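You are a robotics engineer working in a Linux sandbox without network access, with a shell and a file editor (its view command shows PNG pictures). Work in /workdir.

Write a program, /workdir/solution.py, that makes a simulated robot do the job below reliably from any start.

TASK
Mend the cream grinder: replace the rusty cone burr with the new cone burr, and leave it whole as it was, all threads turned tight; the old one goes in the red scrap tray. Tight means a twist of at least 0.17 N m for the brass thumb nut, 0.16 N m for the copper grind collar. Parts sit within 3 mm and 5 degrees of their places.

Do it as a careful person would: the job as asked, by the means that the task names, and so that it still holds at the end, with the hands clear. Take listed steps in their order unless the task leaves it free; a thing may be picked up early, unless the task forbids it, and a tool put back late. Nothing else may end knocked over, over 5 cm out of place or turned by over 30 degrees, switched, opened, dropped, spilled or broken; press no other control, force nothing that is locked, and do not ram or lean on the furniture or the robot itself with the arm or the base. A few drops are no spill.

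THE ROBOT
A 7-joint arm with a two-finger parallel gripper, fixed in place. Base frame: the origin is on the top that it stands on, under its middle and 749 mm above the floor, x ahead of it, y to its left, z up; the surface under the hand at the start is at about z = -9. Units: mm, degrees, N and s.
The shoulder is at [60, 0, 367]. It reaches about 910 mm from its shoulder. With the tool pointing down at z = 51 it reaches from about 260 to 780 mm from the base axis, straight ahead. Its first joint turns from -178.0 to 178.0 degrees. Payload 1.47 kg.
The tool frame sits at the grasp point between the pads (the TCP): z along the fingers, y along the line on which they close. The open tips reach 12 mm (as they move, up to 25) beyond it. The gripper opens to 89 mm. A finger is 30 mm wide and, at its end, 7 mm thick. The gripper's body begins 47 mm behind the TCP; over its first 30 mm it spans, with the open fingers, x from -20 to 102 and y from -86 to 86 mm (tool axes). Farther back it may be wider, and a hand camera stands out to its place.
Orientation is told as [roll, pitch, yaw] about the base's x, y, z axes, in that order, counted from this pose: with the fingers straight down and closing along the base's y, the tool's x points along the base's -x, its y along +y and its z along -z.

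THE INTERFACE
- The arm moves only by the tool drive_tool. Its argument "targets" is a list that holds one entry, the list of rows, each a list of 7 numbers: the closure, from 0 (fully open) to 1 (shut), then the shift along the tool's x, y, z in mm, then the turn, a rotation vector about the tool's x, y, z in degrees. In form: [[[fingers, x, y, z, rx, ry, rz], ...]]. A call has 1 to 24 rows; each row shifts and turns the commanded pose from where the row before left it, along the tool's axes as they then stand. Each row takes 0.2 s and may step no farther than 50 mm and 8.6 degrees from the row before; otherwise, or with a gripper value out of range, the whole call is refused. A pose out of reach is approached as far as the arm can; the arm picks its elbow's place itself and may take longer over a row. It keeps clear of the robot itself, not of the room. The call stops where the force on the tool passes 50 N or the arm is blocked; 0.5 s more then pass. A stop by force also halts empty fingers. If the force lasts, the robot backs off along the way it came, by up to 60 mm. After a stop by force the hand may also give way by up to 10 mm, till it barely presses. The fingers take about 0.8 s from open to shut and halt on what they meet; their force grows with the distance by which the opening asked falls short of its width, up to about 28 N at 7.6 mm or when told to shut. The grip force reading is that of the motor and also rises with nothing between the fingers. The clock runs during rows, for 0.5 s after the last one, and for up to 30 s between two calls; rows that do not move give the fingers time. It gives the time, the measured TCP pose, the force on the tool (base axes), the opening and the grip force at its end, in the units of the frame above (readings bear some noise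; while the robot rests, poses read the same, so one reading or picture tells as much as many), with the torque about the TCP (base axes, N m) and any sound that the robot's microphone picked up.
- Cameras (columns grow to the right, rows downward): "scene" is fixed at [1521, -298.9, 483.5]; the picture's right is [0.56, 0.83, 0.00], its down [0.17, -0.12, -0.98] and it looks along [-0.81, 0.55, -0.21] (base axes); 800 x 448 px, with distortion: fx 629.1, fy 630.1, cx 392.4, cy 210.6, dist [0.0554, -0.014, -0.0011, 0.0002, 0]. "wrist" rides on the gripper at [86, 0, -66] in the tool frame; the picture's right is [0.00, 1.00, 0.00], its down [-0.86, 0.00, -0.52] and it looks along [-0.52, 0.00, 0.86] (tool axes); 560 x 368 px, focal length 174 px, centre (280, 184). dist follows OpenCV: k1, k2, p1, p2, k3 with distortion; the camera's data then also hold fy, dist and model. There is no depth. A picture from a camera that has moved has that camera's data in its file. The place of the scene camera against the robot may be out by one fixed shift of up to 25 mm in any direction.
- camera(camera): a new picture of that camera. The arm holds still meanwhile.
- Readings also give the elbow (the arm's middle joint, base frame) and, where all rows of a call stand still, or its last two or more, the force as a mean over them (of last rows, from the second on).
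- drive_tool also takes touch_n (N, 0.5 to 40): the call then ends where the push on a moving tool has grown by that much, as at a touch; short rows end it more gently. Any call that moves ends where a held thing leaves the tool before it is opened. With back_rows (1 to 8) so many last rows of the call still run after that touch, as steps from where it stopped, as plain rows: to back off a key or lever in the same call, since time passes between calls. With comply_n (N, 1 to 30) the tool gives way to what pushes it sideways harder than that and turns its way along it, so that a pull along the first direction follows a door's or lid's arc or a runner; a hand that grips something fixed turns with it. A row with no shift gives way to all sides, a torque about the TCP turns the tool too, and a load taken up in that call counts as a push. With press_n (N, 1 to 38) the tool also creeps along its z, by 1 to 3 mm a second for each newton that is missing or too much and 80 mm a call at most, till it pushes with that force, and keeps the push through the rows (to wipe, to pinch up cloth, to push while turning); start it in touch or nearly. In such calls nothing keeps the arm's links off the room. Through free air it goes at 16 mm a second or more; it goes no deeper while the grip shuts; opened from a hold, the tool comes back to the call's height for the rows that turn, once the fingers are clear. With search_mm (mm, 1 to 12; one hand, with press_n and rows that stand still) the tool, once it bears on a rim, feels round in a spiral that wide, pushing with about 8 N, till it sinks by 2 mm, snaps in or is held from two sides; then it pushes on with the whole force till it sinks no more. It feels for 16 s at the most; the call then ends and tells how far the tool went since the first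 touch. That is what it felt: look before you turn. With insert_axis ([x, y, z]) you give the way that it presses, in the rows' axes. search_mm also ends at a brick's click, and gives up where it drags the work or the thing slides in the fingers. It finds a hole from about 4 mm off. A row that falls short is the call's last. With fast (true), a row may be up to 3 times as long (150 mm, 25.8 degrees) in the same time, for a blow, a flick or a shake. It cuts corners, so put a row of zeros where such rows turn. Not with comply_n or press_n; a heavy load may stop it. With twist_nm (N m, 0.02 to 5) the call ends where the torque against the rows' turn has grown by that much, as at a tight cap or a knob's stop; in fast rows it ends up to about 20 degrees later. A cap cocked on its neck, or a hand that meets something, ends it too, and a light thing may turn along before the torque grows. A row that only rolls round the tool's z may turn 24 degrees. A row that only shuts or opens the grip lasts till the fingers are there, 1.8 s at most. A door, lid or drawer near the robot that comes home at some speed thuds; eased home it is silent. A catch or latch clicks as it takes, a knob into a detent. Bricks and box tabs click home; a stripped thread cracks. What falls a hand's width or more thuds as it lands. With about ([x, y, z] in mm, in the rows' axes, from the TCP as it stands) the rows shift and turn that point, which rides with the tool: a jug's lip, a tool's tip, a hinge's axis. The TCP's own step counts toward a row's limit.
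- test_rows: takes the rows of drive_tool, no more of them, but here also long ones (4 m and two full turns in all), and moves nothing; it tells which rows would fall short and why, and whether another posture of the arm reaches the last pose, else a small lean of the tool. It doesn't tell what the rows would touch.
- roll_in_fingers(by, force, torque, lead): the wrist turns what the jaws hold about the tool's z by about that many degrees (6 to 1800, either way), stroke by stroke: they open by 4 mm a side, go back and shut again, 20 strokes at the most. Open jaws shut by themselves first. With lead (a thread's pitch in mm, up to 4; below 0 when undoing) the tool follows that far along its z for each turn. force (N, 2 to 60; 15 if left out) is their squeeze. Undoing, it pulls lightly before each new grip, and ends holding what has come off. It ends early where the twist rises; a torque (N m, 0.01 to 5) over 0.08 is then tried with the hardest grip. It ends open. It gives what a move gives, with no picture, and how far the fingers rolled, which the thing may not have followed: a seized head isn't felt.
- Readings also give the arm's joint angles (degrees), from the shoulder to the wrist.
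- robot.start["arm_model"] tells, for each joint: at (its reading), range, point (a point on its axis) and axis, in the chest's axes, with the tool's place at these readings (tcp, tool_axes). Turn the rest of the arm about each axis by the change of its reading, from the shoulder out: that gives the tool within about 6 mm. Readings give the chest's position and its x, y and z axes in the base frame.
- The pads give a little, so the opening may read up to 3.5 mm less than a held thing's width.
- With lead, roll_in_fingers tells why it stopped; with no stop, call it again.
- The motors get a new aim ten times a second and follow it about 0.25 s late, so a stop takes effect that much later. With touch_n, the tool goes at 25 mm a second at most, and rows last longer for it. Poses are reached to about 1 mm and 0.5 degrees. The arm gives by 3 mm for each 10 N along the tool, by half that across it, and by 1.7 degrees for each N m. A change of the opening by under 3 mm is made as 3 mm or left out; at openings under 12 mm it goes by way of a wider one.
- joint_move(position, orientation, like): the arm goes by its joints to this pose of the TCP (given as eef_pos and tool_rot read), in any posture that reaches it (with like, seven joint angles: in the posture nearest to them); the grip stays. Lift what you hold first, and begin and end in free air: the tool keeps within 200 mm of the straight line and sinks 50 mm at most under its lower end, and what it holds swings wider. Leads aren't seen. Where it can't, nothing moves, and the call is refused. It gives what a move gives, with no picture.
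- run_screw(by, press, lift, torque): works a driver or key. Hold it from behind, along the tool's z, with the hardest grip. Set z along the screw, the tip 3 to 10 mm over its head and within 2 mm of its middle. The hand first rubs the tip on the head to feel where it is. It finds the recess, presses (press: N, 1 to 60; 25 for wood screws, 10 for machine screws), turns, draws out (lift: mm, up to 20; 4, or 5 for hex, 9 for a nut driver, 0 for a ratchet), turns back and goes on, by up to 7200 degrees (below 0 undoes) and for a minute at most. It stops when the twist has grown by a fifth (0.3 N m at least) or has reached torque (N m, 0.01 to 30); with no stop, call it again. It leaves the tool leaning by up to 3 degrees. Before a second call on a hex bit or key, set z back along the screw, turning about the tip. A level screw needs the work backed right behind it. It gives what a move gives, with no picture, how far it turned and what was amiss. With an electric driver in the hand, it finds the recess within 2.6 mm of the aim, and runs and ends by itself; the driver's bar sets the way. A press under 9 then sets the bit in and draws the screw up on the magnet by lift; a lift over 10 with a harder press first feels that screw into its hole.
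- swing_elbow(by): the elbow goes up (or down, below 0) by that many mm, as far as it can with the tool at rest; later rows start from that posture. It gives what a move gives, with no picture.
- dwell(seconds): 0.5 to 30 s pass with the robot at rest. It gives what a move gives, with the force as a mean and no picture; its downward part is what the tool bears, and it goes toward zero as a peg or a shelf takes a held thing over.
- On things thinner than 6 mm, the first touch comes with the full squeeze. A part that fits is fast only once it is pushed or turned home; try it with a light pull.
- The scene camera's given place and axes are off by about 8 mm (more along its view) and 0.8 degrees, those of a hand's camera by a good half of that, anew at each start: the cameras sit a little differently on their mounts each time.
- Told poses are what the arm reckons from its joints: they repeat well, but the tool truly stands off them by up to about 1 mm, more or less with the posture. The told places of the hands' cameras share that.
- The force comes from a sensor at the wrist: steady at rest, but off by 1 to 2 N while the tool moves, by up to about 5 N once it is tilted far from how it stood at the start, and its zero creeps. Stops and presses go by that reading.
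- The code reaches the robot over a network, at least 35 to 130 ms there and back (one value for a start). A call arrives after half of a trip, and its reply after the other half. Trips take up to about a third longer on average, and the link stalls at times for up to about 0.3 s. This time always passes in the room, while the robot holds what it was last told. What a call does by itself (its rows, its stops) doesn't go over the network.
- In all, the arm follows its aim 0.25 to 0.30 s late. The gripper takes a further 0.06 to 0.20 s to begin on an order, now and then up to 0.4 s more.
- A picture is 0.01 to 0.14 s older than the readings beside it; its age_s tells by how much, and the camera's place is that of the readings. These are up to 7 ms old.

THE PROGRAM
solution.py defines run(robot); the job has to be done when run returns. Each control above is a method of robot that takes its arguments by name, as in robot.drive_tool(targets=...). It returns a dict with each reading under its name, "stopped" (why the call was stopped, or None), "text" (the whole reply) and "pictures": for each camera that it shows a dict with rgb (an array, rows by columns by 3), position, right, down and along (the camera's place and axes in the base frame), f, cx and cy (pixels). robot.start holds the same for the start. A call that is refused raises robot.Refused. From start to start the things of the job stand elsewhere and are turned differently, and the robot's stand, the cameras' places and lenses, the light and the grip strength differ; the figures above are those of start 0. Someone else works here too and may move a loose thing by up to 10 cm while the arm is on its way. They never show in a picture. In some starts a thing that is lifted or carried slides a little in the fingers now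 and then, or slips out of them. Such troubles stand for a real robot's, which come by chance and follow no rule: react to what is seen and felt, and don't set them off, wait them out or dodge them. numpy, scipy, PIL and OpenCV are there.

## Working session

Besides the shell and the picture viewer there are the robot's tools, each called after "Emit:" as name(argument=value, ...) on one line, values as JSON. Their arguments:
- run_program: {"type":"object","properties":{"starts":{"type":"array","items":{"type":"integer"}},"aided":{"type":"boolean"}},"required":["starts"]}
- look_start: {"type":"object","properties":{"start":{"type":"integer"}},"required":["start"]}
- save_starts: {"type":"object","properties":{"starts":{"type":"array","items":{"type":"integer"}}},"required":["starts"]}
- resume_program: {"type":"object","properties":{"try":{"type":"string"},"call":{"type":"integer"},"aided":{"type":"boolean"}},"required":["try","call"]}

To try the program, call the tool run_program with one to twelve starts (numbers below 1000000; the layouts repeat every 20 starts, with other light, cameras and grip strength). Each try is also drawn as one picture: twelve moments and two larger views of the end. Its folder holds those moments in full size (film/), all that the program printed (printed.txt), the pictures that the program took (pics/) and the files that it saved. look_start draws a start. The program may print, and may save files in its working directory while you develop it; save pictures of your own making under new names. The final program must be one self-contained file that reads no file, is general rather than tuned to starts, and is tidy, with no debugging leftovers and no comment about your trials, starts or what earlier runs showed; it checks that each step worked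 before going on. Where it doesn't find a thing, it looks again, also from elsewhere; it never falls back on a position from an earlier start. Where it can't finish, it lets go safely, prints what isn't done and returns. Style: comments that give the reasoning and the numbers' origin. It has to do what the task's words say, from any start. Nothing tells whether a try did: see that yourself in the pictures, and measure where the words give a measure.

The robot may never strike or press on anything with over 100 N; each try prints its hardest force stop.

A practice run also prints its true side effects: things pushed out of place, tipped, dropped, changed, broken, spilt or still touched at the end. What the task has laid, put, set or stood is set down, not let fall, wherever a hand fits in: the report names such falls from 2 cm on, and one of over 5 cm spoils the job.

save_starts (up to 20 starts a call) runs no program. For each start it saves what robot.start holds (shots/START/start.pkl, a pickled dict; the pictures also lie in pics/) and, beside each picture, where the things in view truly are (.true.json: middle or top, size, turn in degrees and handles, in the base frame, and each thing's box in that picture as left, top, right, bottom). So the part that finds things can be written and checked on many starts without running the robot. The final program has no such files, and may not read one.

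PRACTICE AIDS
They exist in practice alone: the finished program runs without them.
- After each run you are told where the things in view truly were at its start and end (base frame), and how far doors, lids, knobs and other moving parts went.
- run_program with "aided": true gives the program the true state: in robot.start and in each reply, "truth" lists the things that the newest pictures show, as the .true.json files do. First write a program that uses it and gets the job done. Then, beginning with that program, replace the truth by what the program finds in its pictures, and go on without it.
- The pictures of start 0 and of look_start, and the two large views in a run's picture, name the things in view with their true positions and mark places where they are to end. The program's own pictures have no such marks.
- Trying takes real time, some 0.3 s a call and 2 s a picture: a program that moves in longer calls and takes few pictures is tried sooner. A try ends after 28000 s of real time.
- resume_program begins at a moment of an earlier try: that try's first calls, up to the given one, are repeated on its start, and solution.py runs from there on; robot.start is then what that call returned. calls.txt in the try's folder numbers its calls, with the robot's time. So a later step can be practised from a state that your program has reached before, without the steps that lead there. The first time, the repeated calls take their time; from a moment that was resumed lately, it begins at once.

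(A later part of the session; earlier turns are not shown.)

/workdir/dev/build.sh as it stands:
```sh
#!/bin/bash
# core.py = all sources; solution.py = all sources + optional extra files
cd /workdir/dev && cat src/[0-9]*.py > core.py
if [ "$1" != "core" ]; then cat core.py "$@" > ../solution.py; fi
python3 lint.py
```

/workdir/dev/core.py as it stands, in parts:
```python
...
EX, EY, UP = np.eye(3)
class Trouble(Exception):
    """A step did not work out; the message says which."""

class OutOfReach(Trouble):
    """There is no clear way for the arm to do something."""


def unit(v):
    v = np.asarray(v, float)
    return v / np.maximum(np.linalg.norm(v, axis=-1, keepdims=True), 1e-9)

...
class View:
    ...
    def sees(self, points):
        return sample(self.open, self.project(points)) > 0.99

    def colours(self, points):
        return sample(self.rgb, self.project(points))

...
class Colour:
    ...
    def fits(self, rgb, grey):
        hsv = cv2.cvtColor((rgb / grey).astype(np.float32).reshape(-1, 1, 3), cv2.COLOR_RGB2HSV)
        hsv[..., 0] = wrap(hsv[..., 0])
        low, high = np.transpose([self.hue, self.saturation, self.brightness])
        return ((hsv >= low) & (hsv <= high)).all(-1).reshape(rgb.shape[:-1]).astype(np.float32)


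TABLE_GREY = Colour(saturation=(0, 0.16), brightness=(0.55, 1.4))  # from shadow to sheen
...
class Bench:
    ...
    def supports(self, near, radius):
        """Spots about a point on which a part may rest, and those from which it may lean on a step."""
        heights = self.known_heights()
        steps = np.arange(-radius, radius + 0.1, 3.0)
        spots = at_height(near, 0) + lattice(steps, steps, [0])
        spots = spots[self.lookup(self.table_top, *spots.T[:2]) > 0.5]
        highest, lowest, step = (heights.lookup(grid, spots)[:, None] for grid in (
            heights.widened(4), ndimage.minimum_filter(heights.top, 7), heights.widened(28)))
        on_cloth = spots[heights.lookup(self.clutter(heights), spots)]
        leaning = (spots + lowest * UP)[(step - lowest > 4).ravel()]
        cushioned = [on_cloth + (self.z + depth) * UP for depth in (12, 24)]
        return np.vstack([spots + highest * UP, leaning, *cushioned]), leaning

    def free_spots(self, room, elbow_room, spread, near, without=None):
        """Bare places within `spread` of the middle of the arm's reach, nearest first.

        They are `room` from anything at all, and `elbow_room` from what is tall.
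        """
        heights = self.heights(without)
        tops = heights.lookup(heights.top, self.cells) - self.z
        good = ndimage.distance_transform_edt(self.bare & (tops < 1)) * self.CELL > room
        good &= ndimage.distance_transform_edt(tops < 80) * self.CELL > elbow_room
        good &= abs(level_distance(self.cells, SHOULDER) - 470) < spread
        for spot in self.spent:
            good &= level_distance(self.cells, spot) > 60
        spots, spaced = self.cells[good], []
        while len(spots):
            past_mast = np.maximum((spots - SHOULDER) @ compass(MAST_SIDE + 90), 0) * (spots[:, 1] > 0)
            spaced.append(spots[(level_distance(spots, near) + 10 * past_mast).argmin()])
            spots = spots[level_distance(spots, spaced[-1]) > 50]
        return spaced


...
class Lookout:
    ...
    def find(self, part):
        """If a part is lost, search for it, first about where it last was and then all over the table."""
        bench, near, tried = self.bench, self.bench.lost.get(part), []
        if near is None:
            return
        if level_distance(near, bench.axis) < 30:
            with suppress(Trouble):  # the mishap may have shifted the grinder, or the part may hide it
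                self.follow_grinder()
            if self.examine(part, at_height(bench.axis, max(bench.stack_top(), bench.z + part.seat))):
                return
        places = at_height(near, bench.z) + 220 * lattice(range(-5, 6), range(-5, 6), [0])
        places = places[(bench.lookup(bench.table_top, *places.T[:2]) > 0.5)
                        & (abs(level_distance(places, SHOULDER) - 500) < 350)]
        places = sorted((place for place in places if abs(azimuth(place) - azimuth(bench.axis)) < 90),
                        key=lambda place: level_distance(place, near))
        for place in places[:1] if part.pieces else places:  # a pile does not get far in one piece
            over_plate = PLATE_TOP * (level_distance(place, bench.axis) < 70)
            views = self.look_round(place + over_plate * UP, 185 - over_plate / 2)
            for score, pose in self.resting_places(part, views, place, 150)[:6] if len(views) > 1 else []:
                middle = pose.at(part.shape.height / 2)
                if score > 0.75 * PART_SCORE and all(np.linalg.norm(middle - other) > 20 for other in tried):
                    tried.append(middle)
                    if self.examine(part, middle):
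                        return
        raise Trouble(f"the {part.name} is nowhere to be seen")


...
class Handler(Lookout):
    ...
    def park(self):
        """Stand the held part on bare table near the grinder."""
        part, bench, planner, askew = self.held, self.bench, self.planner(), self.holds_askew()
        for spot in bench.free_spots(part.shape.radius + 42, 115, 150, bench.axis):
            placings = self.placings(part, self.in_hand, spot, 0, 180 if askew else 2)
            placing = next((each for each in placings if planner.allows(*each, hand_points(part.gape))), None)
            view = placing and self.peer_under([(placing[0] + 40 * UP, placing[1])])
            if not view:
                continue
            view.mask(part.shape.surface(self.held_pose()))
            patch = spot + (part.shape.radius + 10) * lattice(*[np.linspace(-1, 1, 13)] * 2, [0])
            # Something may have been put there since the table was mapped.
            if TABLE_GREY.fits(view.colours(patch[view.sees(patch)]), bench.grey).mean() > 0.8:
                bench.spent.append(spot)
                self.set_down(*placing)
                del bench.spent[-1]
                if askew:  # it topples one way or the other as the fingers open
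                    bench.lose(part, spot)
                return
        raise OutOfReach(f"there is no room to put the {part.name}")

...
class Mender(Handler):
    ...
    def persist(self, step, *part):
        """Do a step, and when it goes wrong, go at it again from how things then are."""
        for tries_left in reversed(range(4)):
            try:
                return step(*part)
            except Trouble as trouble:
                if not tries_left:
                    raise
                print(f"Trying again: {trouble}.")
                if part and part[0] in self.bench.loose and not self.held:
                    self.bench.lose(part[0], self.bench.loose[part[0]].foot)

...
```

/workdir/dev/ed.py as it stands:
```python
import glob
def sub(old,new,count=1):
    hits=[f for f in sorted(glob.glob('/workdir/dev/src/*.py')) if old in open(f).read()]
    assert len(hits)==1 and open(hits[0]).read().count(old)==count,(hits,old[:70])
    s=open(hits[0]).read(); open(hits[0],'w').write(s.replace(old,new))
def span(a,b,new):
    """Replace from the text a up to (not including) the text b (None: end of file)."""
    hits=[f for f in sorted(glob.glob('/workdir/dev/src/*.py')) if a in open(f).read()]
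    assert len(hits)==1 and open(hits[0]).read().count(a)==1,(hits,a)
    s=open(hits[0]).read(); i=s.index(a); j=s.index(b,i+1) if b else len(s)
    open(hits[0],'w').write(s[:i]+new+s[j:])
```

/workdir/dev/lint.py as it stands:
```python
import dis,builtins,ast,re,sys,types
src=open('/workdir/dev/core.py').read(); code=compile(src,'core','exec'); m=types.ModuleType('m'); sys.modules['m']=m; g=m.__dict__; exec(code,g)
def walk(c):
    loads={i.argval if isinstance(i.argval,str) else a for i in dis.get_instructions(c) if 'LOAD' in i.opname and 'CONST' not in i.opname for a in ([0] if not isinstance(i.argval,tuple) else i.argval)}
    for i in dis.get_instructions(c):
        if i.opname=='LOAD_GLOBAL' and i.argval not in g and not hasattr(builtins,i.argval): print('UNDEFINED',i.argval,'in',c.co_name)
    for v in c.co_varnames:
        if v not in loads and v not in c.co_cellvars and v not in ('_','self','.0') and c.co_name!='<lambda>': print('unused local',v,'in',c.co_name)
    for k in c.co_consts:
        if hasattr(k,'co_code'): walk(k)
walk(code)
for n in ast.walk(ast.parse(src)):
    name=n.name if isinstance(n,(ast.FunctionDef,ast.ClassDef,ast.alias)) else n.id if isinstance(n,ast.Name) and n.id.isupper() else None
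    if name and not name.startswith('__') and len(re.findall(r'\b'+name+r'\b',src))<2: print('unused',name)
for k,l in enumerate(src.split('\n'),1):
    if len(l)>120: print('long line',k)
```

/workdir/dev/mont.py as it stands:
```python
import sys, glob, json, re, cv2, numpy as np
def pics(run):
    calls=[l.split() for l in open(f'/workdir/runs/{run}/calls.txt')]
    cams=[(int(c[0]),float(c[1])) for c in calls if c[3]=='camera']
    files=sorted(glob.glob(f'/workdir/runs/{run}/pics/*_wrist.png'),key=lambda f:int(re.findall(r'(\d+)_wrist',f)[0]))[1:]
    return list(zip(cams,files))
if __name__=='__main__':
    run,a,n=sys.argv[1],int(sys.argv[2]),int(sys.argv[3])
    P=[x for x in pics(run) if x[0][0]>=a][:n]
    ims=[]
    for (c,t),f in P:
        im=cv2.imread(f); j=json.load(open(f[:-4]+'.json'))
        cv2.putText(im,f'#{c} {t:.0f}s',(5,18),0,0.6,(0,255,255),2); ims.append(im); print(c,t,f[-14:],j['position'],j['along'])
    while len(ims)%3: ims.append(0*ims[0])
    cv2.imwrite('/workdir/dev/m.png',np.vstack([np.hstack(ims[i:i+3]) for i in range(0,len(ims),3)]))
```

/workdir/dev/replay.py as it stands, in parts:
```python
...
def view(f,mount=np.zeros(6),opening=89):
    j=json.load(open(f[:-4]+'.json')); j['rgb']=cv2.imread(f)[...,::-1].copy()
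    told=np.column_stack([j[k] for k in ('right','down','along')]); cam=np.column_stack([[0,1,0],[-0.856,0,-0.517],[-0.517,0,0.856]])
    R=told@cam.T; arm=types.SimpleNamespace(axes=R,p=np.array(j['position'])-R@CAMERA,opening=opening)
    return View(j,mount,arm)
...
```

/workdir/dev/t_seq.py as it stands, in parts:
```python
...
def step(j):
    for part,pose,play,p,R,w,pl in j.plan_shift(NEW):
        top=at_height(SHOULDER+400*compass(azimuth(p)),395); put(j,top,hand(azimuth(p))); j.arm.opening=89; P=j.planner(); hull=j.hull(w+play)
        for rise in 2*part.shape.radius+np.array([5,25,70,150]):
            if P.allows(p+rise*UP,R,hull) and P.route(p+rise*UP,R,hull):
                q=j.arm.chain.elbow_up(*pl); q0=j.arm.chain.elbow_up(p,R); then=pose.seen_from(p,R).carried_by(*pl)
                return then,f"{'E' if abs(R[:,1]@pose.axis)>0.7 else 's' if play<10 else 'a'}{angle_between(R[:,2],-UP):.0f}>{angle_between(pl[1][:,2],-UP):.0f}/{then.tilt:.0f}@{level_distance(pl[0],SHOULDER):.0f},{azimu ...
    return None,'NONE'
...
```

```bash
cd /workdir/dev; cat src/10_arm.py; ls ../runs | tail -40
```

```text
# ---------------------------------------------------------------- the arm

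FINGERS_DOWN = np.diag([-1.0, 1.0, -1.0])
SHOULDER = np.array([60.0, 0.0, 367.0])
MAST_SIDE = 100.0  # some 8 degrees further round to the left, the upper arm meets the robot's mast
CAMERA = np.array([86.0, 0.0, -66.0])  # in the tool's frame
FULL_OPENING = 89.0
MAX_ROWS = 24
ROW_SHIFT, ROW_TURN, ROW_ROLL = 45.0, 8.4, 23.5  # just inside drive_tool's limits


def tip_reach(opening):
    """How far the tips stand beyond the TCP: the fingers swing forward as they shut."""
    return float(np.interp(opening, [0, 20, 36, 58, 75, 89], [24.3, 25.3, 24.5, 21.6, 17.5, 12.2]))


def azimuth(p):
    return bearing(p - SHOULDER)


def hand(heading, lean=(0, 0, 0)):
    """Tool axes: fingers down with the camera on the side `heading`, then leant over."""
    return rot(lean) @ rot(UP * (heading + 180)) @ FINGERS_DOWN


def heading_and_lean(axes):
    lean = swing(-UP, axes[:, 2])
    return bearing(rot(-lean) @ axes[:, 0]), lean


def outward_lean(p, angle):
    """The lean that points the fingers away from the robot, which lengthens its reach."""
    return np.cross(compass(azimuth(p)), UP) * angle


@cache
def hand_points(opening):
    """Points on the hull of fingers, body, camera and flange, in the tool's frame."""
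    tip, half = tip_reach(opening), opening / 2
    points = []
    for back, thick in ((0, 7), (11, 7), (13, 14), (28, 14), (44, 15), (56, 26), (70, 42), (95, 42)):
        across = [side * (half + t) for side in (-1, 1) for t in (0, thick / 2, thick)]
        points.append(lattice(np.linspace(-15, 15, 5), across, [tip - back]))
    for z, depth, width in ((-47, 20, 52), (-77, 22, 58), (-105, 34, 55), (-130, 38, 45)):
        points.append(lattice([-depth, 0, depth], np.linspace(-width, width, 7), [z]))
    points.append(lattice([68, 86, 104], [-18, 0, 18], [-46, -66, -88]))  # the camera,
    points.append(lattice([-61, -45], [-20, 0, 20], [-82, -122]))         # and the box on the other side
    points += [45 * compass(np.arange(0, 360, 30)) + UP * z for z in (-155, -190, -225, -260)]
    return np.vstack(points)


class Kinematics:
    """The arm's chain, to foresee its reach and where its links will be."""

    def __init__(self, model, chest):
        self.zero = np.array(model["at"])
        self.low, self.high = np.array(model["range"]).T
        self.points = np.array(model["point"]) + chest
        self.axes = np.array(model["axis"])
        self.tcp = np.array(model["tcp"]) + chest
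        self.tool = np.array(model["tool_axes"]).T

    def forward(self, q):
        turn, shift = np.eye(3), np.zeros(3)
        points, axes = [], []
        for point, axis, change in zip(self.points, self.axes, q - self.zero):
            points.append(turn @ point + shift)
            axes.append(turn @ axis)
            turn = turn @ rot(axis * change)
            shift = points[-1] - turn @ point
        return turn @ self.tcp + shift, turn @ self.tool, np.array(points), np.array(axes)

    def solve(self, p, axes, q):
        """Joint angles near q that reach the pose with a little to spare, or None."""
        spare = np.array([3, 3, 3, 3, 3, 3, 4.0])
        # The elbow is straight at about 23 degrees, and is not to come near that.
        low = np.maximum(self.low + spare, [-999, -999, -999, 33, -999, -999, -999])
        for _ in range(30):
            now, now_axes, points, joint_axes = self.forward(q)
            error = np.r_[(p - now) / 300, np.radians(rotvec(axes @ now_axes.T))]
            if np.linalg.norm(error) < 0.006:
                return q
            jacobian = np.vstack([np.cross(joint_axes, now - points).T / 300, joint_axes.T])
            step = jacobian.T @ np.linalg.solve(jacobian @ jacobian.T + 1e-3 * np.eye(6), error)
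            step = np.degrees(step) / max(1, np.abs(step).max() / 0.5)
            q = np.clip(q + step, low, self.high - spare)
        return None

    def elbow_up(self, p, axes):
        """The plain posture for a pose: elbow up, in the plane through shoulder and wrist."""
        toward = azimuth(p - 250 * axes[:, 2])
        roll = np.clip(wrap(toward - heading_and_lean(axes)[0]), -165, 165)
        return self.solve(p, axes, np.array([toward, 25, 0, 105, 0, 60, roll], float))

    def link_points(self, q):
        """Points along the middle of the upper arm and of the forearm, which widens toward the wrist."""
        joints, axes = self.forward(q)[2:]
        forearm = [np.linspace(joints[3], joints[5] + aside * axes[5], 12) for aside in (-60, 0, 60)]
        return np.vstack([np.linspace(joints[1], joints[3], 5)[3:], *forearm])


class Arm:
    """Moves given as poses in the base frame, on top of drive_tool's relative rows."""

    def __init__(self, robot):
        self.robot = robot
        self.thud = False  # whether something has been heard to fall
        self.read(robot.start)
        self.chain = Kinematics(robot.start["arm_model"], robot.start["chest position"])
        self.aim, self.aim_axes = self.p, self.axes  # the commanded pose
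        self.closure = float(np.clip(1 - self.opening / FULL_OPENING, 0, 1))

    def read(self, reply):
        self.p = np.array(reply["eef_pos"], float)
        self.axes = Rotation.from_euler("xyz", reply["tool_rot"], degrees=True).as_matrix() @ FINGERS_DOWN
        self.q = np.array(reply["joint angles"], float)
        self.force = np.array(reply.get("mean force", reply["ft_force"]), float)
        self.twist = reply["torque"][2]
        self.opening = reply["opening"]
        self.squeeze = reply["gripper_force"]
        text = reply.get("text", "")
        self.stopped = reply["stopped"] or ("out of reach" if "out of reach" in text else "")
        self.thud |= "thud" in text

    def order(self, control, **arguments):
        try:
            self.read(control(**arguments))
        except self.robot.Refused as refusal:
            raise Trouble(f"a move was refused ({refusal})") from refusal

    def drive(self, steps, **guards):
        """Run steps (shift, turn) in the tool's axes. True if they ran to their end."""
        for first in range(0, len(steps), MAX_ROWS):
            batch = np.array(steps[first:first + MAX_ROWS], float)
            rows = [[self.closure, *step] for step in batch.tolist()]
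            self.order(self.robot.drive_tool, targets=[rows], **guards)
            self.follow_aim(batch)
            if self.stopped:
                return False
        return True

    def follow_aim(self, steps):
        """Keep track of the commanded pose, from which the next rows will start."""
        halted = re.search(r"row (\d+)", self.stopped)
        last = int(halted.group(1)) if halted else None
        for number, step in enumerate(steps[:last], 1):
            shift, share = self.aim_axes @ step[:3], 1.0
            if number == last:
                share = (self.p - self.aim) @ shift / max(shift @ shift, 1e-6)
            self.aim = self.aim + share * shift
            self.aim_axes = self.aim_axes @ rot(np.clip(share, 0, 1) * step[3:])
        reset = self.stopped and "row's line" not in self.stopped
        if reset or np.linalg.norm(self.aim - self.p) > 10:
            self.aim, self.aim_axes = self.p, self.axes

    def is_at(self, p, axes):
        return np.linalg.norm(self.p - p) < 4 and np.linalg.norm(rotvec(self.axes @ axes.T)) < 2.5

    def settle(self):
        """In free air the tool is at its aim, give or take half a millimetre of scatter."""
        gap = self.p - self.aim
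        self.aim = self.aim + gap * (1.0 if np.linalg.norm(gap) > 1.6 else 0.35)
        gap = rotvec(self.axes @ self.aim_axes.T)
        self.aim_axes = rot(gap * (1.0 if np.linalg.norm(gap) > 0.9 else 0.25)) @ self.aim_axes

    def through(self, poses, pace=ROW_SHIFT, rest=0, **guards):
        """Go straight from pose to pose, `pace` mm a row, then stand for `rest` rows."""
        steps, p, axes = [], self.aim, self.aim_axes
        for goal, goal_axes in poses:
            shift, turn = goal - p, rotvec(axes.T @ goal_axes)
            count = int(max(np.linalg.norm(shift) / pace, np.linalg.norm(turn) / ROW_TURN)) + 1
            for _ in range(count):
                steps.append(np.r_[axes.T @ shift, turn] / count)
                axes = axes @ rot(turn / count)
            p = goal
        return self.drive(steps + [np.zeros(6)] * rest, **guards)

    def can_follow(self, poses):
        """Ask the robot whether its joints, as they now stand, allow a way through these poses."""
        poses = [(self.aim, self.aim_axes), *poses[::-(len(poses) // MAX_ROWS + 1)][::-1]]
        rows = [np.r_[self.closure, (goal - p) @ axes, rotvec(axes.T @ goal_axes)].tolist()
                for (p, axes), (goal, goal_axes) in zip(poses, poses[1:])]
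        try:
            return not self.robot.test_rows(targets=[rows])["text"].startswith("would fall short")
        except self.robot.Refused:
            return False

    def move(self, p, axes=None, **options):
        return self.through([(p, self.aim_axes if axes is None else axes)], **options)

    def roll(self, angle, pitch=0.0, sink=0.0, pace=ROW_ROLL, rest=0, **guards):
        """Turn about the tool's z (clockwise from above is positive), following a thread of this pitch."""
        count = int(abs(angle) / pace) + 1
        step = np.array([0, 0, pitch / 360, 0, 0, 1]) * angle / count
        first = [np.array([0, 0, sink, 0, 0, 0])] if sink else []
        return self.drive(first + [step] * count + [np.zeros(6)] * rest, **guards)

    @property
    def heading(self):
        return heading_and_lean(self.aim_axes)[0]

    @property
    def wound(self):
        """How far the hand is rolled clockwise from the middle of the last joint's range."""
        return wrap(azimuth(self.aim) - self.heading - self.q[6]) + self.q[6]

    def set_opening(self, opening):
        """Have the fingers go to this opening during the next move."""
        self.closure = float(np.clip(1 - opening / FULL_OPENING, 0, 1))

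    def fingers(self, opening):
        self.set_opening(opening)
        return self.drive([np.zeros(6)] * 4)  # the extra rows allow for a gripper that starts late

    def raise_elbow(self):
        """Bring the elbow as high as it will go, with the tool at rest. True if nothing stopped it."""
        self.order(self.robot.swing_elbow, by=400)
        return not self.stopped

    def swing_to(self, p, axes):
        """Go by the joints into the plain posture. The tool sags on the way: use it high up."""
        posture = self.chain.elbow_up(p, axes)
        if posture is None:
            raise Trouble("a pose is out of the arm's reach")
        angles = Rotation.from_matrix(axes @ FINGERS_DOWN).as_euler("xyz", degrees=True)
        self.order(self.robot.joint_move, position=p.tolist(), orientation=angles.tolist(), like=posture.tolist())
        self.aim, self.aim_axes = p, axes
        self.settle()


class HeightMap:
    """The top of whatever stands on the table, on a grid about the robot."""

    CELL, HALF = 4.0, 1200.0

    def __init__(self, table):
        ticks = np.arange(-self.HALF, self.HALF, self.CELL)
        self.x, self.y = np.meshgrid(ticks, ticks)
        self.top = np.full(self.x.shape, table, np.float32)

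    def local(self, centre, yaw):
        """The cells' coordinates in a frame at `centre`, turned by `yaw`."""
        (c, s, _), dx, dy = compass(yaw), self.x - centre[0], self.y - centre[1]
        return c * dx + s * dy, c * dy - s * dx

    def add(self, cells, top):
        self.top = np.where(cells, np.maximum(self.top, top), self.top).astype(np.float32)

    def add_box(self, centre, yaw, size, top):
        u, v = self.local(centre, yaw)
        self.add((abs(u) < size[0] / 2) & (abs(v) < size[1] / 2), top)

    def add_post(self, centre, radius, top):
        self.add(np.hypot(self.x - centre[0], self.y - centre[1]) < radius, top)

    def widened(self, by):
        size = 2 * int(round(by / self.CELL)) + 1
        return cv2.dilate(self.top, cv2.getStructuringElement(cv2.MORPH_ELLIPSE, (size, size)))

    def lookup(self, grid, points):
        cells = np.rint((points[..., :2] + self.HALF) / self.CELL).astype(int).clip(0, len(grid) - 1)
        return grid[cells[..., 1], cells[..., 0]]


class Planner:
    """Checks poses and finds ways for the hand and the arm's links over a height map."""

    LINK_RADIUS = 52.0
    WRIST_BACK = 247.0  # from the TCP back to the wrist's middle

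    def __init__(self, arm, heights, slack):
        self.arm, self.heights = arm, heights
        self.tight = heights.widened(slack)
        self.roomy = heights.widened(16)
        # On the table only the robot's column and mast are taller than this, and it avoids those by itself.
        self.for_links = np.minimum(heights.widened(40), 270)

    def headroom(self, grid, points):
        return float((points[..., 2] - self.heights.lookup(grid, points)).min())

    def reaches(self, p, axes):
        wrist = p - self.WRIST_BACK * axes[:, 2] - SHOULDER
        if np.linalg.norm(wrist) < 260 or np.linalg.norm(wrist[:2]) < 225:  # the arm would fold onto itself
            return False
        q = self.arm.chain.elbow_up(p, axes)
        # With the elbow swung far aside, there is no telling which posture the robot itself would pick.
        return q is not None and abs(q[2]) < 50 and self.links_clear(q)

    def links_clear(self, q):
        return self.headroom(self.for_links, self.arm.chain.link_points(q)) > self.LINK_RADIUS

    def first_brush(self, poses):
        """The index of the first of these poses at which the wandering elbow brings a link near something, if any."""
        q = self.arm.q
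        for index, (p, axes) in enumerate(poses):
            q = self.arm.chain.solve(p, axes, q)
            if q is None or not self.links_clear(q):
                return None if q is None else index
        return None

    def allows(self, p, axes, hull, margin=0.0):
        """Whether the arm can stand at this pose with `hull` (tool frame) clear of everything."""
        clear = self.headroom(self.roomy if margin else self.tight, p + hull @ axes.T) >= margin
        return clear and self.reaches(p, axes)

    def within_reach(self, p, axes):
        """The point p, drawn in or pushed out as far as the wrist needs at that height."""
        wrist = p - self.WRIST_BACK * axes[:, 2] - SHOULDER
        out = np.hypot(wrist[0], wrist[1])
        # Upper arm and forearm span 640 mm; the wrist's own offset adds or takes the rest.
        farthest = np.sqrt(max(640.0 ** 2 - wrist[2] ** 2, 0)) + 50 * -axes[2, 2]
        return p + at_height(wrist, 0) / out * (np.clip(out, 270, farthest) - out)

    def arch(self, goal, goal_axes, height):
        """Poses up to `height`, round the shoulder to above the goal, and down to it."""
        start, start_axes = self.arm.aim, self.arm.aim_axes
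        ends = []
        for p, axes in ((start, start_axes), (goal, goal_axes)):
            heading, lean = heading_and_lean(axes)
            top = self.within_reach(at_height(p, height), axes) if height > p[2] + 1 else p
            # The last joint cannot pass the side that faces the robot, so the
            # heading is counted from the outward direction and never wrapped.
            toward = azimuth(top - self.WRIST_BACK * axes[:, 2])
            roll = wrap(heading - toward)
            if not ends:
                roll = wrap(roll + self.arm.q[6]) - self.arm.q[6]
            # The lean turns along with the heading, so that what is held at a slant stays upright.
            lean = rot(-UP * heading) @ lean
            ends.append(np.r_[azimuth(top), level_distance(top, SHOULDER), top[2], toward + roll, lean])
        change = ends[1] - ends[0]
        length = np.linalg.norm([np.radians(change[0]) * max(ends[0][1], ends[1][1]), *change[1:3]])
        count = int(max(length / ROW_SHIFT, 1.05 * np.linalg.norm(change[3:]) / ROW_TURN)) + 2
        poses = [(at_height(SHOULDER + s[1] * compass(s[0]), s[2]), hand(s[3], rot(UP * s[3]) @ s[4:]))
                 for s in np.linspace(*ends, count)]
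        if np.linalg.norm(poses[0][0] - start) < 1:
            poses = poses[1:]
        if np.linalg.norm(poses[-1][0] - goal) > 1e-3:
            poses.append((goal, goal_axes))
        return poses

    def passable(self, poses, hull, berth):
        start, goal = self.arm.aim, poses[-1][0]
        p, checks = start, []
        for next_p, axes in poses:
            count = int(np.linalg.norm(next_p - p) / 20) + 2
            checks += [(between, axes) for between in np.linspace(p, next_p, count)[1:]]
            p = next_p
        first, last = start + hull @ self.arm.aim_axes.T, goal + hull @ poses[-1][1].T
        # Near its ends and straight above them, a way may be as tight as the ends themselves are.
        least = min(0, self.headroom(self.tight, first), self.headroom(self.tight, last)) - 0.1
        for p, axes in checks:
            points = p + hull @ axes.T
            if any(abs(points - end).max() < 45 or level_distance(points, end).max() < 3 for end in (first, last)):
                if self.headroom(self.tight, points) < least:
                    return False
            elif self.headroom(self.roomy, points) < berth:
                return False
        return all(self.reaches(p, axes) for p, axes in checks[2::3])

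    def route(self, goal, goal_axes, hull, berth=14.0):
        """The lowest way to a pose that passes `berth` above everything, or None."""
        lowest = min(self.arm.aim[2], goal[2])
        if level_distance(self.arm.aim, goal) > 100:
            # Low things may have been moved since they were seen, so long ways pass over them all.
            lowest = max(lowest, self.heights.top.min() + 52 - (hull @ goal_axes.T)[:, 2].min())
        for height in np.arange(lowest, 480, 30):
            poses = self.arch(goal, goal_axes, height)
            if self.passable(poses, hull, berth):
                return poses
        return None


076_start134
076_start135
077_start136
077_start137
077_start138
077_start139
077_start140
077_start141
077_start142
077_start143
077_start153
077_start154
077_start159
077_start170
078_start138
079_start153
080_start137
081_start142
081_start200
081_start201
081_start202
081_start203
081_start204
081_start205
081_start206
081_start207
081_start208
081_start209
082_start5000
082_start5001
082_start5002
082_start5003
082_start5004
082_start5005
082_start5006
082_start5007
082_start5008
082_start5009
082_start5010
082_start5011
```

```bash
cd /workdir/dev; python3 - <<'E'
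from ed import *
sub('''        leaning = (spots + lowest * UP)[(step - lowest > 4).ravel()]
''','''        # Beside a tall thing a part may lean too, but not so close that it would be inside it.
        leaning = (spots + lowest * UP)[((step - lowest > 4) & (highest - lowest < 30)).ravel()]
''')
sub('''        for spot in self.spent:
''','''        for spot in (*self.spent, *self.lost.values()):
''')
sub('''            # Something may have been put there since the table was mapped.
            if TABLE_GREY.fits(view.colours(patch[view.sees(patch)]), bench.grey).mean() > 0.8:''',
'''            # Something may have been put there since the table was mapped, and steel is almost as grey as it.
            if TABLE_GREY.fits(view.colours(patch[view.sees(patch)]), bench.grey).mean() > 0.94:''')
sub('''class OutOfReach(Trouble):
    """There is no clear way for the arm to do something."""
''','''class OutOfReach(Trouble):
    """There is no clear way for the arm to do something."""


class Missing(Trouble):
    """A part has been looked for wherever it may be, in vain."""
''')
sub('''        raise Trouble(f"the {part.name} is nowhere to be seen")''','''        raise Missing(f"the {part.name} is nowhere to be seen")''')
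sub('''        for tries_left in reversed(range(4)):
            try:
                return step(*part)
            except Trouble as trouble:
                if not tries_left:
                    raise
''','''        searches = 0
        for tries_left in reversed(range(4)):
            try:
                return step(*part)
            except Trouble as trouble:
                searches += isinstance(trouble, Missing)
                if not tries_left or searches == 2:  # a third search would show nothing new
                    raise
''')
E
./build.sh
for r in 081_start204 081_start205; do echo == $r; cat ../runs/$r/printed.txt; grep -n -i -E "thud|force" ../runs/$r/calls.txt | head; wc -l ../runs/$r/calls.txt; done; ls ../runs/081_start204; cat replay.py
```

```text
unused numpy
== 081_start204
Trying again: the hopper with its bellows and lid slipped out of the fingers.
Trying again: the hopper with its bellows and lid is nowhere to be seen.
Trying again: the hopper with its bellows and lid is nowhere to be seen.
Going on piece by piece: the hopper with its bellows and lid is nowhere to be seen.
Trying again: the bellows lid is nowhere to be seen.
Trying again: the bellows lid is nowhere to be seen.
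Trying again: the bellows lid is nowhere to be seen.
Giving up: the bellows lid is nowhere to be seen.
Not done: find the bellows lid; find the bellows; find the dosing hopper; fit the dosing hopper; fit the bellows; fit the bellows lid; see that the rusty cone burr is still in the tray.
1116 ../runs/081_start204/calls.txt
== 081_start205
Trying again: the hopper with its bellows and lid does not sit right.
Trying again: the hopper with its bellows and lid is nowhere to be seen.
Trying again: the hopper with its bellows and lid is nowhere to be seen.
Going on piece by piece: the hopper with its bellows and lid is nowhere to be seen.
Trying again: the hand met something on its way.
Trying again: the bellows lid is nowhere to be seen.
Trying again: the bellows lid is nowhere to be seen.
Giving up: the bellows lid is nowhere to be seen.
Not done: find the bellows lid; find the bellows; find the dosing hopper; fit the dosing hopper; fit the bellows; fit the bellows lid; see that the rusty cone burr is still in the tray.
1196 ../runs/081_start205/calls.txt
calls.txt
film
film.png
pics
printed.txt
solution.py
import json,cv2,numpy as np,types
from core import *
from mont import pics
def load(run):
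    out={}
    for (c,t),f in pics(run):
        out[c]=f
    return out
def view(f,mount=np.zeros(6),opening=89):
    j=json.load(open(f[:-4]+'.json')); j['rgb']=cv2.imread(f)[...,::-1].copy()
    told=np.column_stack([j[k] for k in ('right','down','along')]); cam=np.column_stack([[0,1,0],[-0.856,0,-0.517],[-0.517,0,0.856]])
    R=told@cam.T; arm=types.SimpleNamespace(axes=R,p=np.array(j['position'])-R@CAMERA,opening=opening)
    return View(j,mount,arm)
def job(run,lidfoot):
    F=load(run); cs=sorted(F); V=[view(F[c]) for c in cs[:7]]
    mount,lid=calibrate(LID.shape,Pose.upright(np.array(lidfoot,float)),0.05,V)
    j=Lookout.__new__(Lookout); j.mount=mount; j.bench=Bench(V,lid.foot-LID.seat*UP); j.held=None
    return j,F
```

```bash
cd /workdir; head -c 600 runs/081_start204/calls.txt; echo; for r in 081_start204 081_start205 081_start206; do echo == $r; grep -n -E "press_n" runs/$r/calls.txt | cut -c1-200; done; ls runs/081_start206; tail -45 runs/081_start206/calls.txt | cut -c1-220
```

```text
1 3.4 s joint_move
2 3.5 s camera
3 5.5 s drive_tool
4 5.5 s camera
5 7.5 s drive_tool
6 7.6 s camera
7 13.5 s drive_tool
8 17.2 s drive_tool
9 17.9 s drive_tool
10 19.5 s drive_tool
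11 19.6 s camera
12 23.0 s drive_tool
13 23.0 s camera
14 26.4 s drive_tool
15 26.5 s camera
16 29.9 s drive_tool
17 29.9 s camera
18 33.9 s test_rows
19 36.6 s drive_tool
20 36.7 s camera
21 36.9 s test_rows
22 40.7 s drive_tool
23 40.8 s camera
24 41.0 s test_rows
25 44.8 s drive_tool
26 44.9 s camera
27 72.3 s test_rows
28 73.8 s drive_tool
29 73.9 s camera
30 74.1 s test_rows
31 78.0 s drive_tool
32 78.0 s cam
== 081_start204
== 081_start205
== 081_start206
calls.txt
film
film.png
pics
printed.txt
solution.py
317 687.3 s drive_tool
318 688.4 s drive_tool
319 689.5 s drive_tool
320 690.5 s drive_tool
321 691.6 s drive_tool
322 692.7 s drive_tool
323 693.8 s drive_tool
324 695.6 s drive_tool
325 697.1 s drive_tool
326 697.2 s camera
327 700.0 s drive_tool
328 703.1 s joint_move
329 703.1 s test_rows
330 705.2 s drive_tool
331 705.3 s camera
332 710.0 s drive_tool
333 711.5 s drive_tool
334 713.4 s drive_tool
335 714.7 s drive_tool
336 714.8 s camera
337 715.3 s test_rows
338 719.0 s drive_tool
339 719.1 s camera
340 721.3 s drive_tool
341 723.0 s drive_tool
342 726.8 s drive_tool
343 728.7 s drive_tool
344 730.7 s drive_tool
345 730.8 s camera
346 733.7 s drive_tool
347 736.4 s joint_move
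348 736.5 s test_rows
349 738.7 s drive_tool
350 738.8 s camera
351 739.1 s test_rows
352 743.0 s drive_tool
353 743.1 s camera
354 743.4 s test_rows
355 747.2 s drive_tool
356 747.3 s camera
357 747.7 s test_rows
358 751.5 s drive_tool
359 751.6 s camera
360 755.8 s test_rows
361 759.9 s drive_tool
```

Emit:
run_program(starts=[210,211,212,213,214,215,216,217,218,219,220,221])

```text
start 210: the program ran to its end; ended at 773 s after 376 calls; force stops 0; side effects: none; picture: runs/083_start210/film.png
truly, at the start (base frame, mm): cream grinder middle [465.0, 227.0, 83.0], turned -38.0 degrees; new cone burr middle [741.0, 162.0, 4.0], turned 13.0 degrees; dosing hopper middle [477.0, 242.0, 183.0], turned -38.0 degrees; bellows middle [477.0, 242.0, 218.0], turned -38.0 degrees; bellows lid middle [477.0, 242.0, 247.0], turned -38.0 degrees; copper grind collar middle [477.0, 242.0, 152.0], turned -38.0 degrees; red scrap tray top [278.0, 260.0, -4.0], turned -23.0 degrees
truly, at the end (base frame, mm): cream grinder middle [465.0, 227.0, 83.0], turned -38.0 degrees; dosing hopper middle [478.0, 242.0, 183.0], turned -38.0 degrees; bellows middle [478.0, 242.0, 218.0], turned -38.0 degrees; bellows lid middle [478.0, 242.0, 247.0], turned -38.0 degrees; copper grind collar middle [477.0, 242.0, 152.0], turned 8.0 degrees; rusty cone burr middle [277.0, 260.0, 11.0], turned -18.0 degrees; red scrap tray top [278.0, 260.0, -4.0], turned -23.0 degrees; red scrap tray middle [278.0, 260.0, 4.0], turned -23.0 degrees
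The grinder is mended.

start 211: the program ran to its end; ended at 954 s after 483 calls; force stops 0; side effects: none; picture: runs/083_start211/film.png
truly, at the start (base frame, mm): cream grinder middle [379.0, 299.0, 82.0], turned -3.0 degrees; new cone burr middle [693.0, 353.0, 3.0], turned -13.0 degrees; dosing hopper middle [380.0, 318.0, 181.0], turned -3.0 degrees; bellows middle [380.0, 318.0, 217.0], turned -3.0 degrees; bellows lid middle [380.0, 318.0, 245.0], turned -3.0 degrees; copper grind collar middle [380.0, 318.0, 151.0], turned -3.0 degrees; red scrap tray top [153.0, 356.0, -5.0], turned -35.0 degrees; red scrap tray middle [153.0, 356.0, 3.0], turned -35.0 degrees
truly, at the end (base frame, mm): cream grinder middle [379.0, 299.0, 82.0], turned -3.0 degrees; dosing hopper middle [380.0, 318.0, 181.0], turned 1.0 degrees; bellows middle [380.0, 318.0, 217.0], turned 3.0 degrees; bellows lid middle [381.0, 317.0, 245.0], turned 2.0 degrees; copper grind collar middle [380.0, 318.0, 151.0], turned 41.0 degrees; rusty cone burr middle [151.0, 356.0, 10.0], turned 29.0 degrees; red scrap tray top [153.0, 356.0, -5.0], turned -35.0 degrees
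Trying again: the hopper with its bellows and lid slipped in the fingers.
Trying again: the new cone burr slipped out of the fingers.
The grinder is mended.

start 212: the program ran to its end; ended at 808 s after 415 calls; force stops 0; side effects: none; picture: runs/083_start212/film.png
truly, at the start (base frame, mm): cream grinder middle [430.0, 261.0, 82.0], turned -10.0 degrees; new cone burr middle [611.0, 287.0, 3.0], turned -76.0 degrees; dosing hopper middle [433.0, 279.0, 182.0], turned -10.0 degrees; bellows middle [433.0, 279.0, 217.0], turned -10.0 degrees; bellows lid middle [433.0, 279.0, 246.0], turned -10.0 degrees; copper grind collar middle [433.0, 279.0, 151.0], turned -10.0 degrees; red scrap tray top [247.0, 402.0, -5.0], turned -1.0 degrees
truly, at the end (base frame, mm): cream grinder middle [430.0, 261.0, 82.0], turned -10.0 degrees; dosing hopper middle [433.0, 279.0, 182.0], turned -10.0 degrees; bellows middle [433.0, 279.0, 217.0], turned -10.0 degrees; bellows lid middle [433.0, 279.0, 246.0], turned -10.0 degrees; copper grind collar middle [433.0, 279.0, 151.0], turned 35.0 degrees; rusty cone burr middle [248.0, 401.0, 10.0], turned 17.0 degrees; red scrap tray top [247.0, 402.0, -5.0], turned -1.0 degrees
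The grinder is mended.

start 213: the program ran to its end; ended at 820 s after 391 calls; force stops 0; side effects: none; picture: runs/083_start213/film.png
truly, at the start (base frame, mm): cream grinder middle [487.0, -168.0, 91.0], turned -143.0 degrees; new cone burr middle [311.0, -298.0, 27.0], turned 145.0 degrees; dosing hopper middle [498.0, -183.0, 191.0], turned -143.0 degrees; bellows middle [498.0, -183.0, 226.0], turned -143.0 degrees; bellows lid middle [498.0, -183.0, 255.0], turned -143.0 degrees; copper grind collar middle [498.0, -183.0, 160.0], turned -143.0 degrees; red scrap tray top [681.0, -8.0, 4.0], turned -130.0 degrees
truly, at the end (base frame, mm): cream grinder middle [486.0, -168.0, 91.0], turned -143.0 degrees; dosing hopper middle [498.0, -184.0, 191.0], turned -143.0 degrees; bellows middle [498.0, -184.0, 226.0], turned -143.0 degrees; bellows lid middle [498.0, -184.0, 255.0], turned -143.0 degrees; copper grind collar middle [498.0, -183.0, 160.0], turned -96.0 degrees; rusty cone burr middle [681.0, -5.0, 19.0], turned -113.0 degrees; red scrap tray top [681.0, -8.0, 4.0], turned -130.0 degrees; red t-shirt middle [628.0, -381.0, 22.0], its own corners (two of the hem, then the upper outer ends) [[582.0, -351.0, 3.0], [635.0, -382.0, 2.0], [592.0, -442.0, 1.0], [703.0, -284.0, 2.0]], the middle of its top edge [682.0, -402.0, 2.0], 22% lying open
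The grinder is mended.

start 214: the program ran to its end; ended at 902 s after 455 calls; force stops 0; side effects: none; picture: runs/083_start214/film.png
truly, at the start (base frame, mm): cream grinder middle [481.0, 149.0, 87.0], turned -103.0 degrees; new cone burr middle [400.0, -175.0, 8.0], turned -4.0 degrees; dosing hopper middle [500.0, 144.0, 186.0], turned -103.0 degrees; bellows middle [500.0, 144.0, 222.0], turned -103.0 degrees; bellows lid middle [500.0, 144.0, 250.0], turned -103.0 degrees; copper grind collar middle [500.0, 144.0, 156.0], turned -103.0 degrees; red scrap tray top [709.0, 229.0, 0.0], turned -124.0 degrees
truly, at the end (base frame, mm): cream grinder middle [481.0, 149.0, 87.0], turned -103.0 degrees; dosing hopper middle [500.0, 145.0, 186.0], turned -103.0 degrees; bellows middle [500.0, 145.0, 222.0], turned -103.0 degrees; bellows lid middle [500.0, 144.0, 250.0], turned -103.0 degrees; copper grind collar middle [500.0, 144.0, 156.0], turned -56.0 degrees; rusty cone burr middle [710.0, 222.0, 15.0], turned -94.0 degrees; red scrap tray top [709.0, 229.0, 0.0], turned -124.0 degrees
truly, parts that move: brown cake box lid turns from 90 (shut) to 0 (open) degrees: 0 at the start, 0 to 0 on the way, 0 at the end; brown cake box right lid wing turns from 90 (shut) to 0 (open) degrees: 0 at the start, 0 to 0 on the way, 0 at the end; brown cake box lid flap turns from 90 (shut) to 0 (open) degrees: 0 at the start, 0 to 0 on the way, 0 at the end
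The grinder is mended.

start 215: the program ran to its end; ended at 768 s after 395 calls; force stops 0; side effects: none; picture: runs/083_start215/film.png
truly, at the start (base frame, mm): cream grinder middle [491.0, -229.0, 82.0], turned -38.0 degrees; new cone burr middle [734.0, -258.0, 18.0], turned -71.0 degrees; dosing hopper middle [503.0, -214.0, 181.0], turned -38.0 degrees; bellows middle [503.0, -214.0, 217.0], turned -38.0 degrees; bellows lid middle [503.0, -214.0, 245.0], turned -38.0 degrees; copper grind collar middle [503.0, -214.0, 151.0], turned -38.0 degrees; red scrap tray top [362.0, 113.0, -5.0], turned -82.0 degrees; red scrap tray middle [362.0, 113.0, 3.0], turned -82.0 degrees
truly, at the end (base frame, mm): cream grinder middle [491.0, -229.0, 82.0], turned -38.0 degrees; dosing hopper middle [503.0, -214.0, 181.0], turned -18.0 degrees; bellows middle [503.0, -214.0, 217.0], turned -18.0 degrees; bellows lid middle [502.0, -213.0, 245.0], turned -18.0 degrees; copper grind collar middle [503.0, -214.0, 151.0], turned -16.0 degrees; rusty cone burr middle [363.0, 115.0, 10.0], turned 7.0 degrees; red scrap tray top [362.0, 113.0, -5.0], turned -82.0 degrees
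truly, parts that move: brown cake box front wall turns from 90 (shut) to 0 (open) degrees: -0 at the start, -0 to -0 on the way, -0 at the end; brown cake box right front ear turns from 90 (shut) to 0 (open) degrees: -0 at the start, -0 to -0 on the way, -0 at the end; brown cake box right side turns from 90 (shut) to 0 (open) degrees: 0 at the start, 0 to 0 on the way, 0 at the end
The grinder is mended.

start 216: the program ran to its end; ended at 796 s after 409 calls; force stops 0; side effects: none; picture: runs/083_start216/film.png
truly, at the start (base frame, mm): cream grinder middle [213.0, 432.0, 86.0], turned -97.0 degrees; new cone burr middle [307.0, 267.0, 22.0], turned 39.0 degrees; dosing hopper middle [232.0, 430.0, 186.0], turned -97.0 degrees; bellows middle [232.0, 430.0, 221.0], turned -97.0 degrees; bellows lid middle [232.0, 430.0, 250.0], turned -97.0 degrees; copper grind collar middle [232.0, 430.0, 155.0], turned -97.0 degrees; red scrap tray top [179.0, 718.0, -1.0], turned -89.0 degrees
truly, at the end (base frame, mm): cream grinder middle [213.0, 432.0, 86.0], turned -97.0 degrees; dosing hopper middle [232.0, 430.0, 186.0], turned -93.0 degrees; bellows middle [232.0, 430.0, 221.0], turned -93.0 degrees; bellows lid middle [232.0, 430.0, 250.0], turned -93.0 degrees; copper grind collar middle [232.0, 430.0, 155.0], turned -51.0 degrees; rusty cone burr middle [181.0, 723.0, 14.0], turned -78.0 degrees; spare part card middle [289.0, 249.0, 7.0], turned -72.0 degrees
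Trying again: the rusty cone burr slipped out of the fingers.
The grinder is mended.

start 217: the program ran to its end; ended at 797 s after 384 calls; force stops 0; side effects: none; picture: runs/083_start217/film.png
truly, at the start (base frame, mm): cream grinder middle [502.0, 217.0, 88.0], turned -57.0 degrees; new cone burr middle [772.0, 206.0, 24.0], turned -26.0 degrees; dosing hopper middle [518.0, 227.0, 187.0], turned -57.0 degrees; bellows middle [518.0, 227.0, 223.0], turned -57.0 degrees; bellows lid middle [518.0, 227.0, 251.0], turned -57.0 degrees; copper grind collar middle [518.0, 227.0, 157.0], turned -57.0 degrees; red scrap tray top [315.0, 368.0, 1.0], turned -31.0 degrees
truly, at the end (base frame, mm): cream grinder middle [502.0, 217.0, 88.0], turned -57.0 degrees; dosing hopper middle [518.0, 228.0, 187.0], turned -57.0 degrees; bellows middle [518.0, 228.0, 223.0], turned -57.0 degrees; bellows lid middle [518.0, 228.0, 251.0], turned -57.0 degrees; copper grind collar middle [518.0, 227.0, 157.0], turned -10.0 degrees; rusty cone burr middle [314.0, 370.0, 16.0], turned -28.0 degrees; red scrap tray top [315.0, 368.0, 1.0], turned -31.0 degrees
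The grinder is mended.

start 218: the program ran to its end; ended at 779 s after 378 calls; force stops 0; side effects: none; picture: runs/083_start218/film.png
truly, at the start (base frame, mm): cream grinder middle [504.0, 108.0, 91.0], turned 1.0 degrees; new cone burr middle [720.0, 249.0, 27.0], turned -97.0 degrees; dosing hopper middle [504.0, 127.0, 190.0], turned 1.0 degrees; bellows middle [504.0, 127.0, 226.0], turned 1.0 degrees; bellows lid middle [504.0, 127.0, 254.0], turned 1.0 degrees; copper grind collar middle [504.0, 127.0, 160.0], turned 1.0 degrees; red scrap tray top [292.0, 321.0, 4.0], turned 19.0 degrees
truly, at the end (base frame, mm): cream grinder middle [504.0, 108.0, 91.0], turned 1.0 degrees; dosing hopper middle [504.0, 127.0, 190.0], turned 1.0 degrees; bellows middle [504.0, 127.0, 226.0], turned 1.0 degrees; bellows lid middle [504.0, 126.0, 254.0], turned 1.0 degrees; copper grind collar middle [504.0, 127.0, 160.0], turned 45.0 degrees; rusty cone burr middle [290.0, 321.0, 19.0], turned 38.0 degrees; red scrap tray top [292.0, 321.0, 4.0], turned 19.0 degrees
The grinder is mended.

start 219: the program ran to its end; ended at 888 s after 429 calls; force stops 0; side effects: none; picture: runs/083_start219/film.png
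truly, at the start (base frame, mm): cream grinder middle [412.0, 292.0, 83.0], turned 43.0 degrees; new cone burr middle [550.0, 528.0, 4.0], turned -141.0 degrees; dosing hopper middle [399.0, 306.0, 183.0], turned 43.0 degrees; bellows middle [399.0, 306.0, 218.0], turned 43.0 degrees; bellows lid middle [399.0, 306.0, 247.0], turned 43.0 degrees; copper grind collar middle [399.0, 306.0, 152.0], turned 43.0 degrees; red scrap tray top [199.0, 463.0, -4.0], turned 17.0 degrees
truly, at the end (base frame, mm): cream grinder middle [412.0, 292.0, 83.0], turned 43.0 degrees; dosing hopper middle [400.0, 305.0, 183.0], turned 44.0 degrees; bellows middle [400.0, 305.0, 218.0], turned 44.0 degrees; bellows lid middle [400.0, 305.0, 247.0], turned 44.0 degrees; copper grind collar middle [399.0, 306.0, 152.0], turned 89.0 degrees; rusty cone burr middle [200.0, 466.0, 11.0], turned 75.0 degrees; red scrap tray top [199.0, 463.0, -4.0], turned 17.0 degrees
The grinder is mended.

start 220: the program ran to its end; ended at 990 s after 496 calls; force stops 0; side effects: none; picture: runs/083_start220/film.png
truly, at the start (base frame, mm): cream grinder middle [425.0, 297.0, 91.0], turned 13.0 degrees; new cone burr middle [512.0, 444.0, 12.0], turned -77.0 degrees; dosing hopper middle [421.0, 316.0, 190.0], turned 13.0 degrees; bellows middle [421.0, 316.0, 226.0], turned 13.0 degrees; bellows lid middle [421.0, 316.0, 254.0], turned 13.0 degrees; copper grind collar middle [421.0, 316.0, 160.0], turned 13.0 degrees
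truly, at the end (base frame, mm): cream grinder middle [426.0, 297.0, 91.0], turned 13.0 degrees; dosing hopper middle [421.0, 315.0, 190.0], turned 13.0 degrees; bellows middle [421.0, 315.0, 226.0], turned 13.0 degrees; bellows lid middle [421.0, 315.0, 254.0], turned 13.0 degrees; copper grind collar middle [421.0, 315.0, 160.0], turned -179.0 degrees; rusty cone burr middle [136.0, 394.0, 19.0], turned 57.0 degrees; red scrap tray top [134.0, 395.0, 4.0], turned 29.0 degrees; spare part card middle [604.0, 428.0, 12.0], turned 7.0 degrees
Trying again: the copper grind collar slipped out of the fingers.
The grinder is mended.

start 221: the program ran to its end; ended at 850 s after 426 calls; force stops 0; side effects: none; picture: runs/083_start221/film.png
truly, at the start (base frame, mm): cream grinder middle [428.0, 367.0, 83.0], turned 14.0 degrees; new cone burr middle [686.0, 389.0, 5.0], turned -103.0 degrees; dosing hopper middle [423.0, 386.0, 183.0], turned 14.0 degrees; bellows middle [423.0, 386.0, 219.0], turned 14.0 degrees; bellows lid middle [423.0, 386.0, 247.0], turned 14.0 degrees; copper grind collar middle [423.0, 386.0, 152.0], turned 14.0 degrees; red scrap tray top [189.0, 397.0, -4.0], turned 32.0 degrees; red scrap tray middle [189.0, 397.0, 5.0], turned 32.0 degrees
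truly, at the end (base frame, mm): cream grinder middle [428.0, 367.0, 83.0], turned 14.0 degrees; dosing hopper middle [424.0, 386.0, 183.0], turned 14.0 degrees; bellows middle [424.0, 386.0, 219.0], turned 15.0 degrees; bellows lid middle [424.0, 386.0, 247.0], turned 15.0 degrees; copper grind collar middle [423.0, 386.0, 152.0], turned 53.0 degrees; rusty cone burr middle [191.0, 400.0, 11.0], turned 41.0 degrees; red scrap tray top [189.0, 397.0, -4.0], turned 32.0 degrees; spare part card middle [604.0, 425.0, 4.0], turned -22.0 degrees
The grinder is mended.
```

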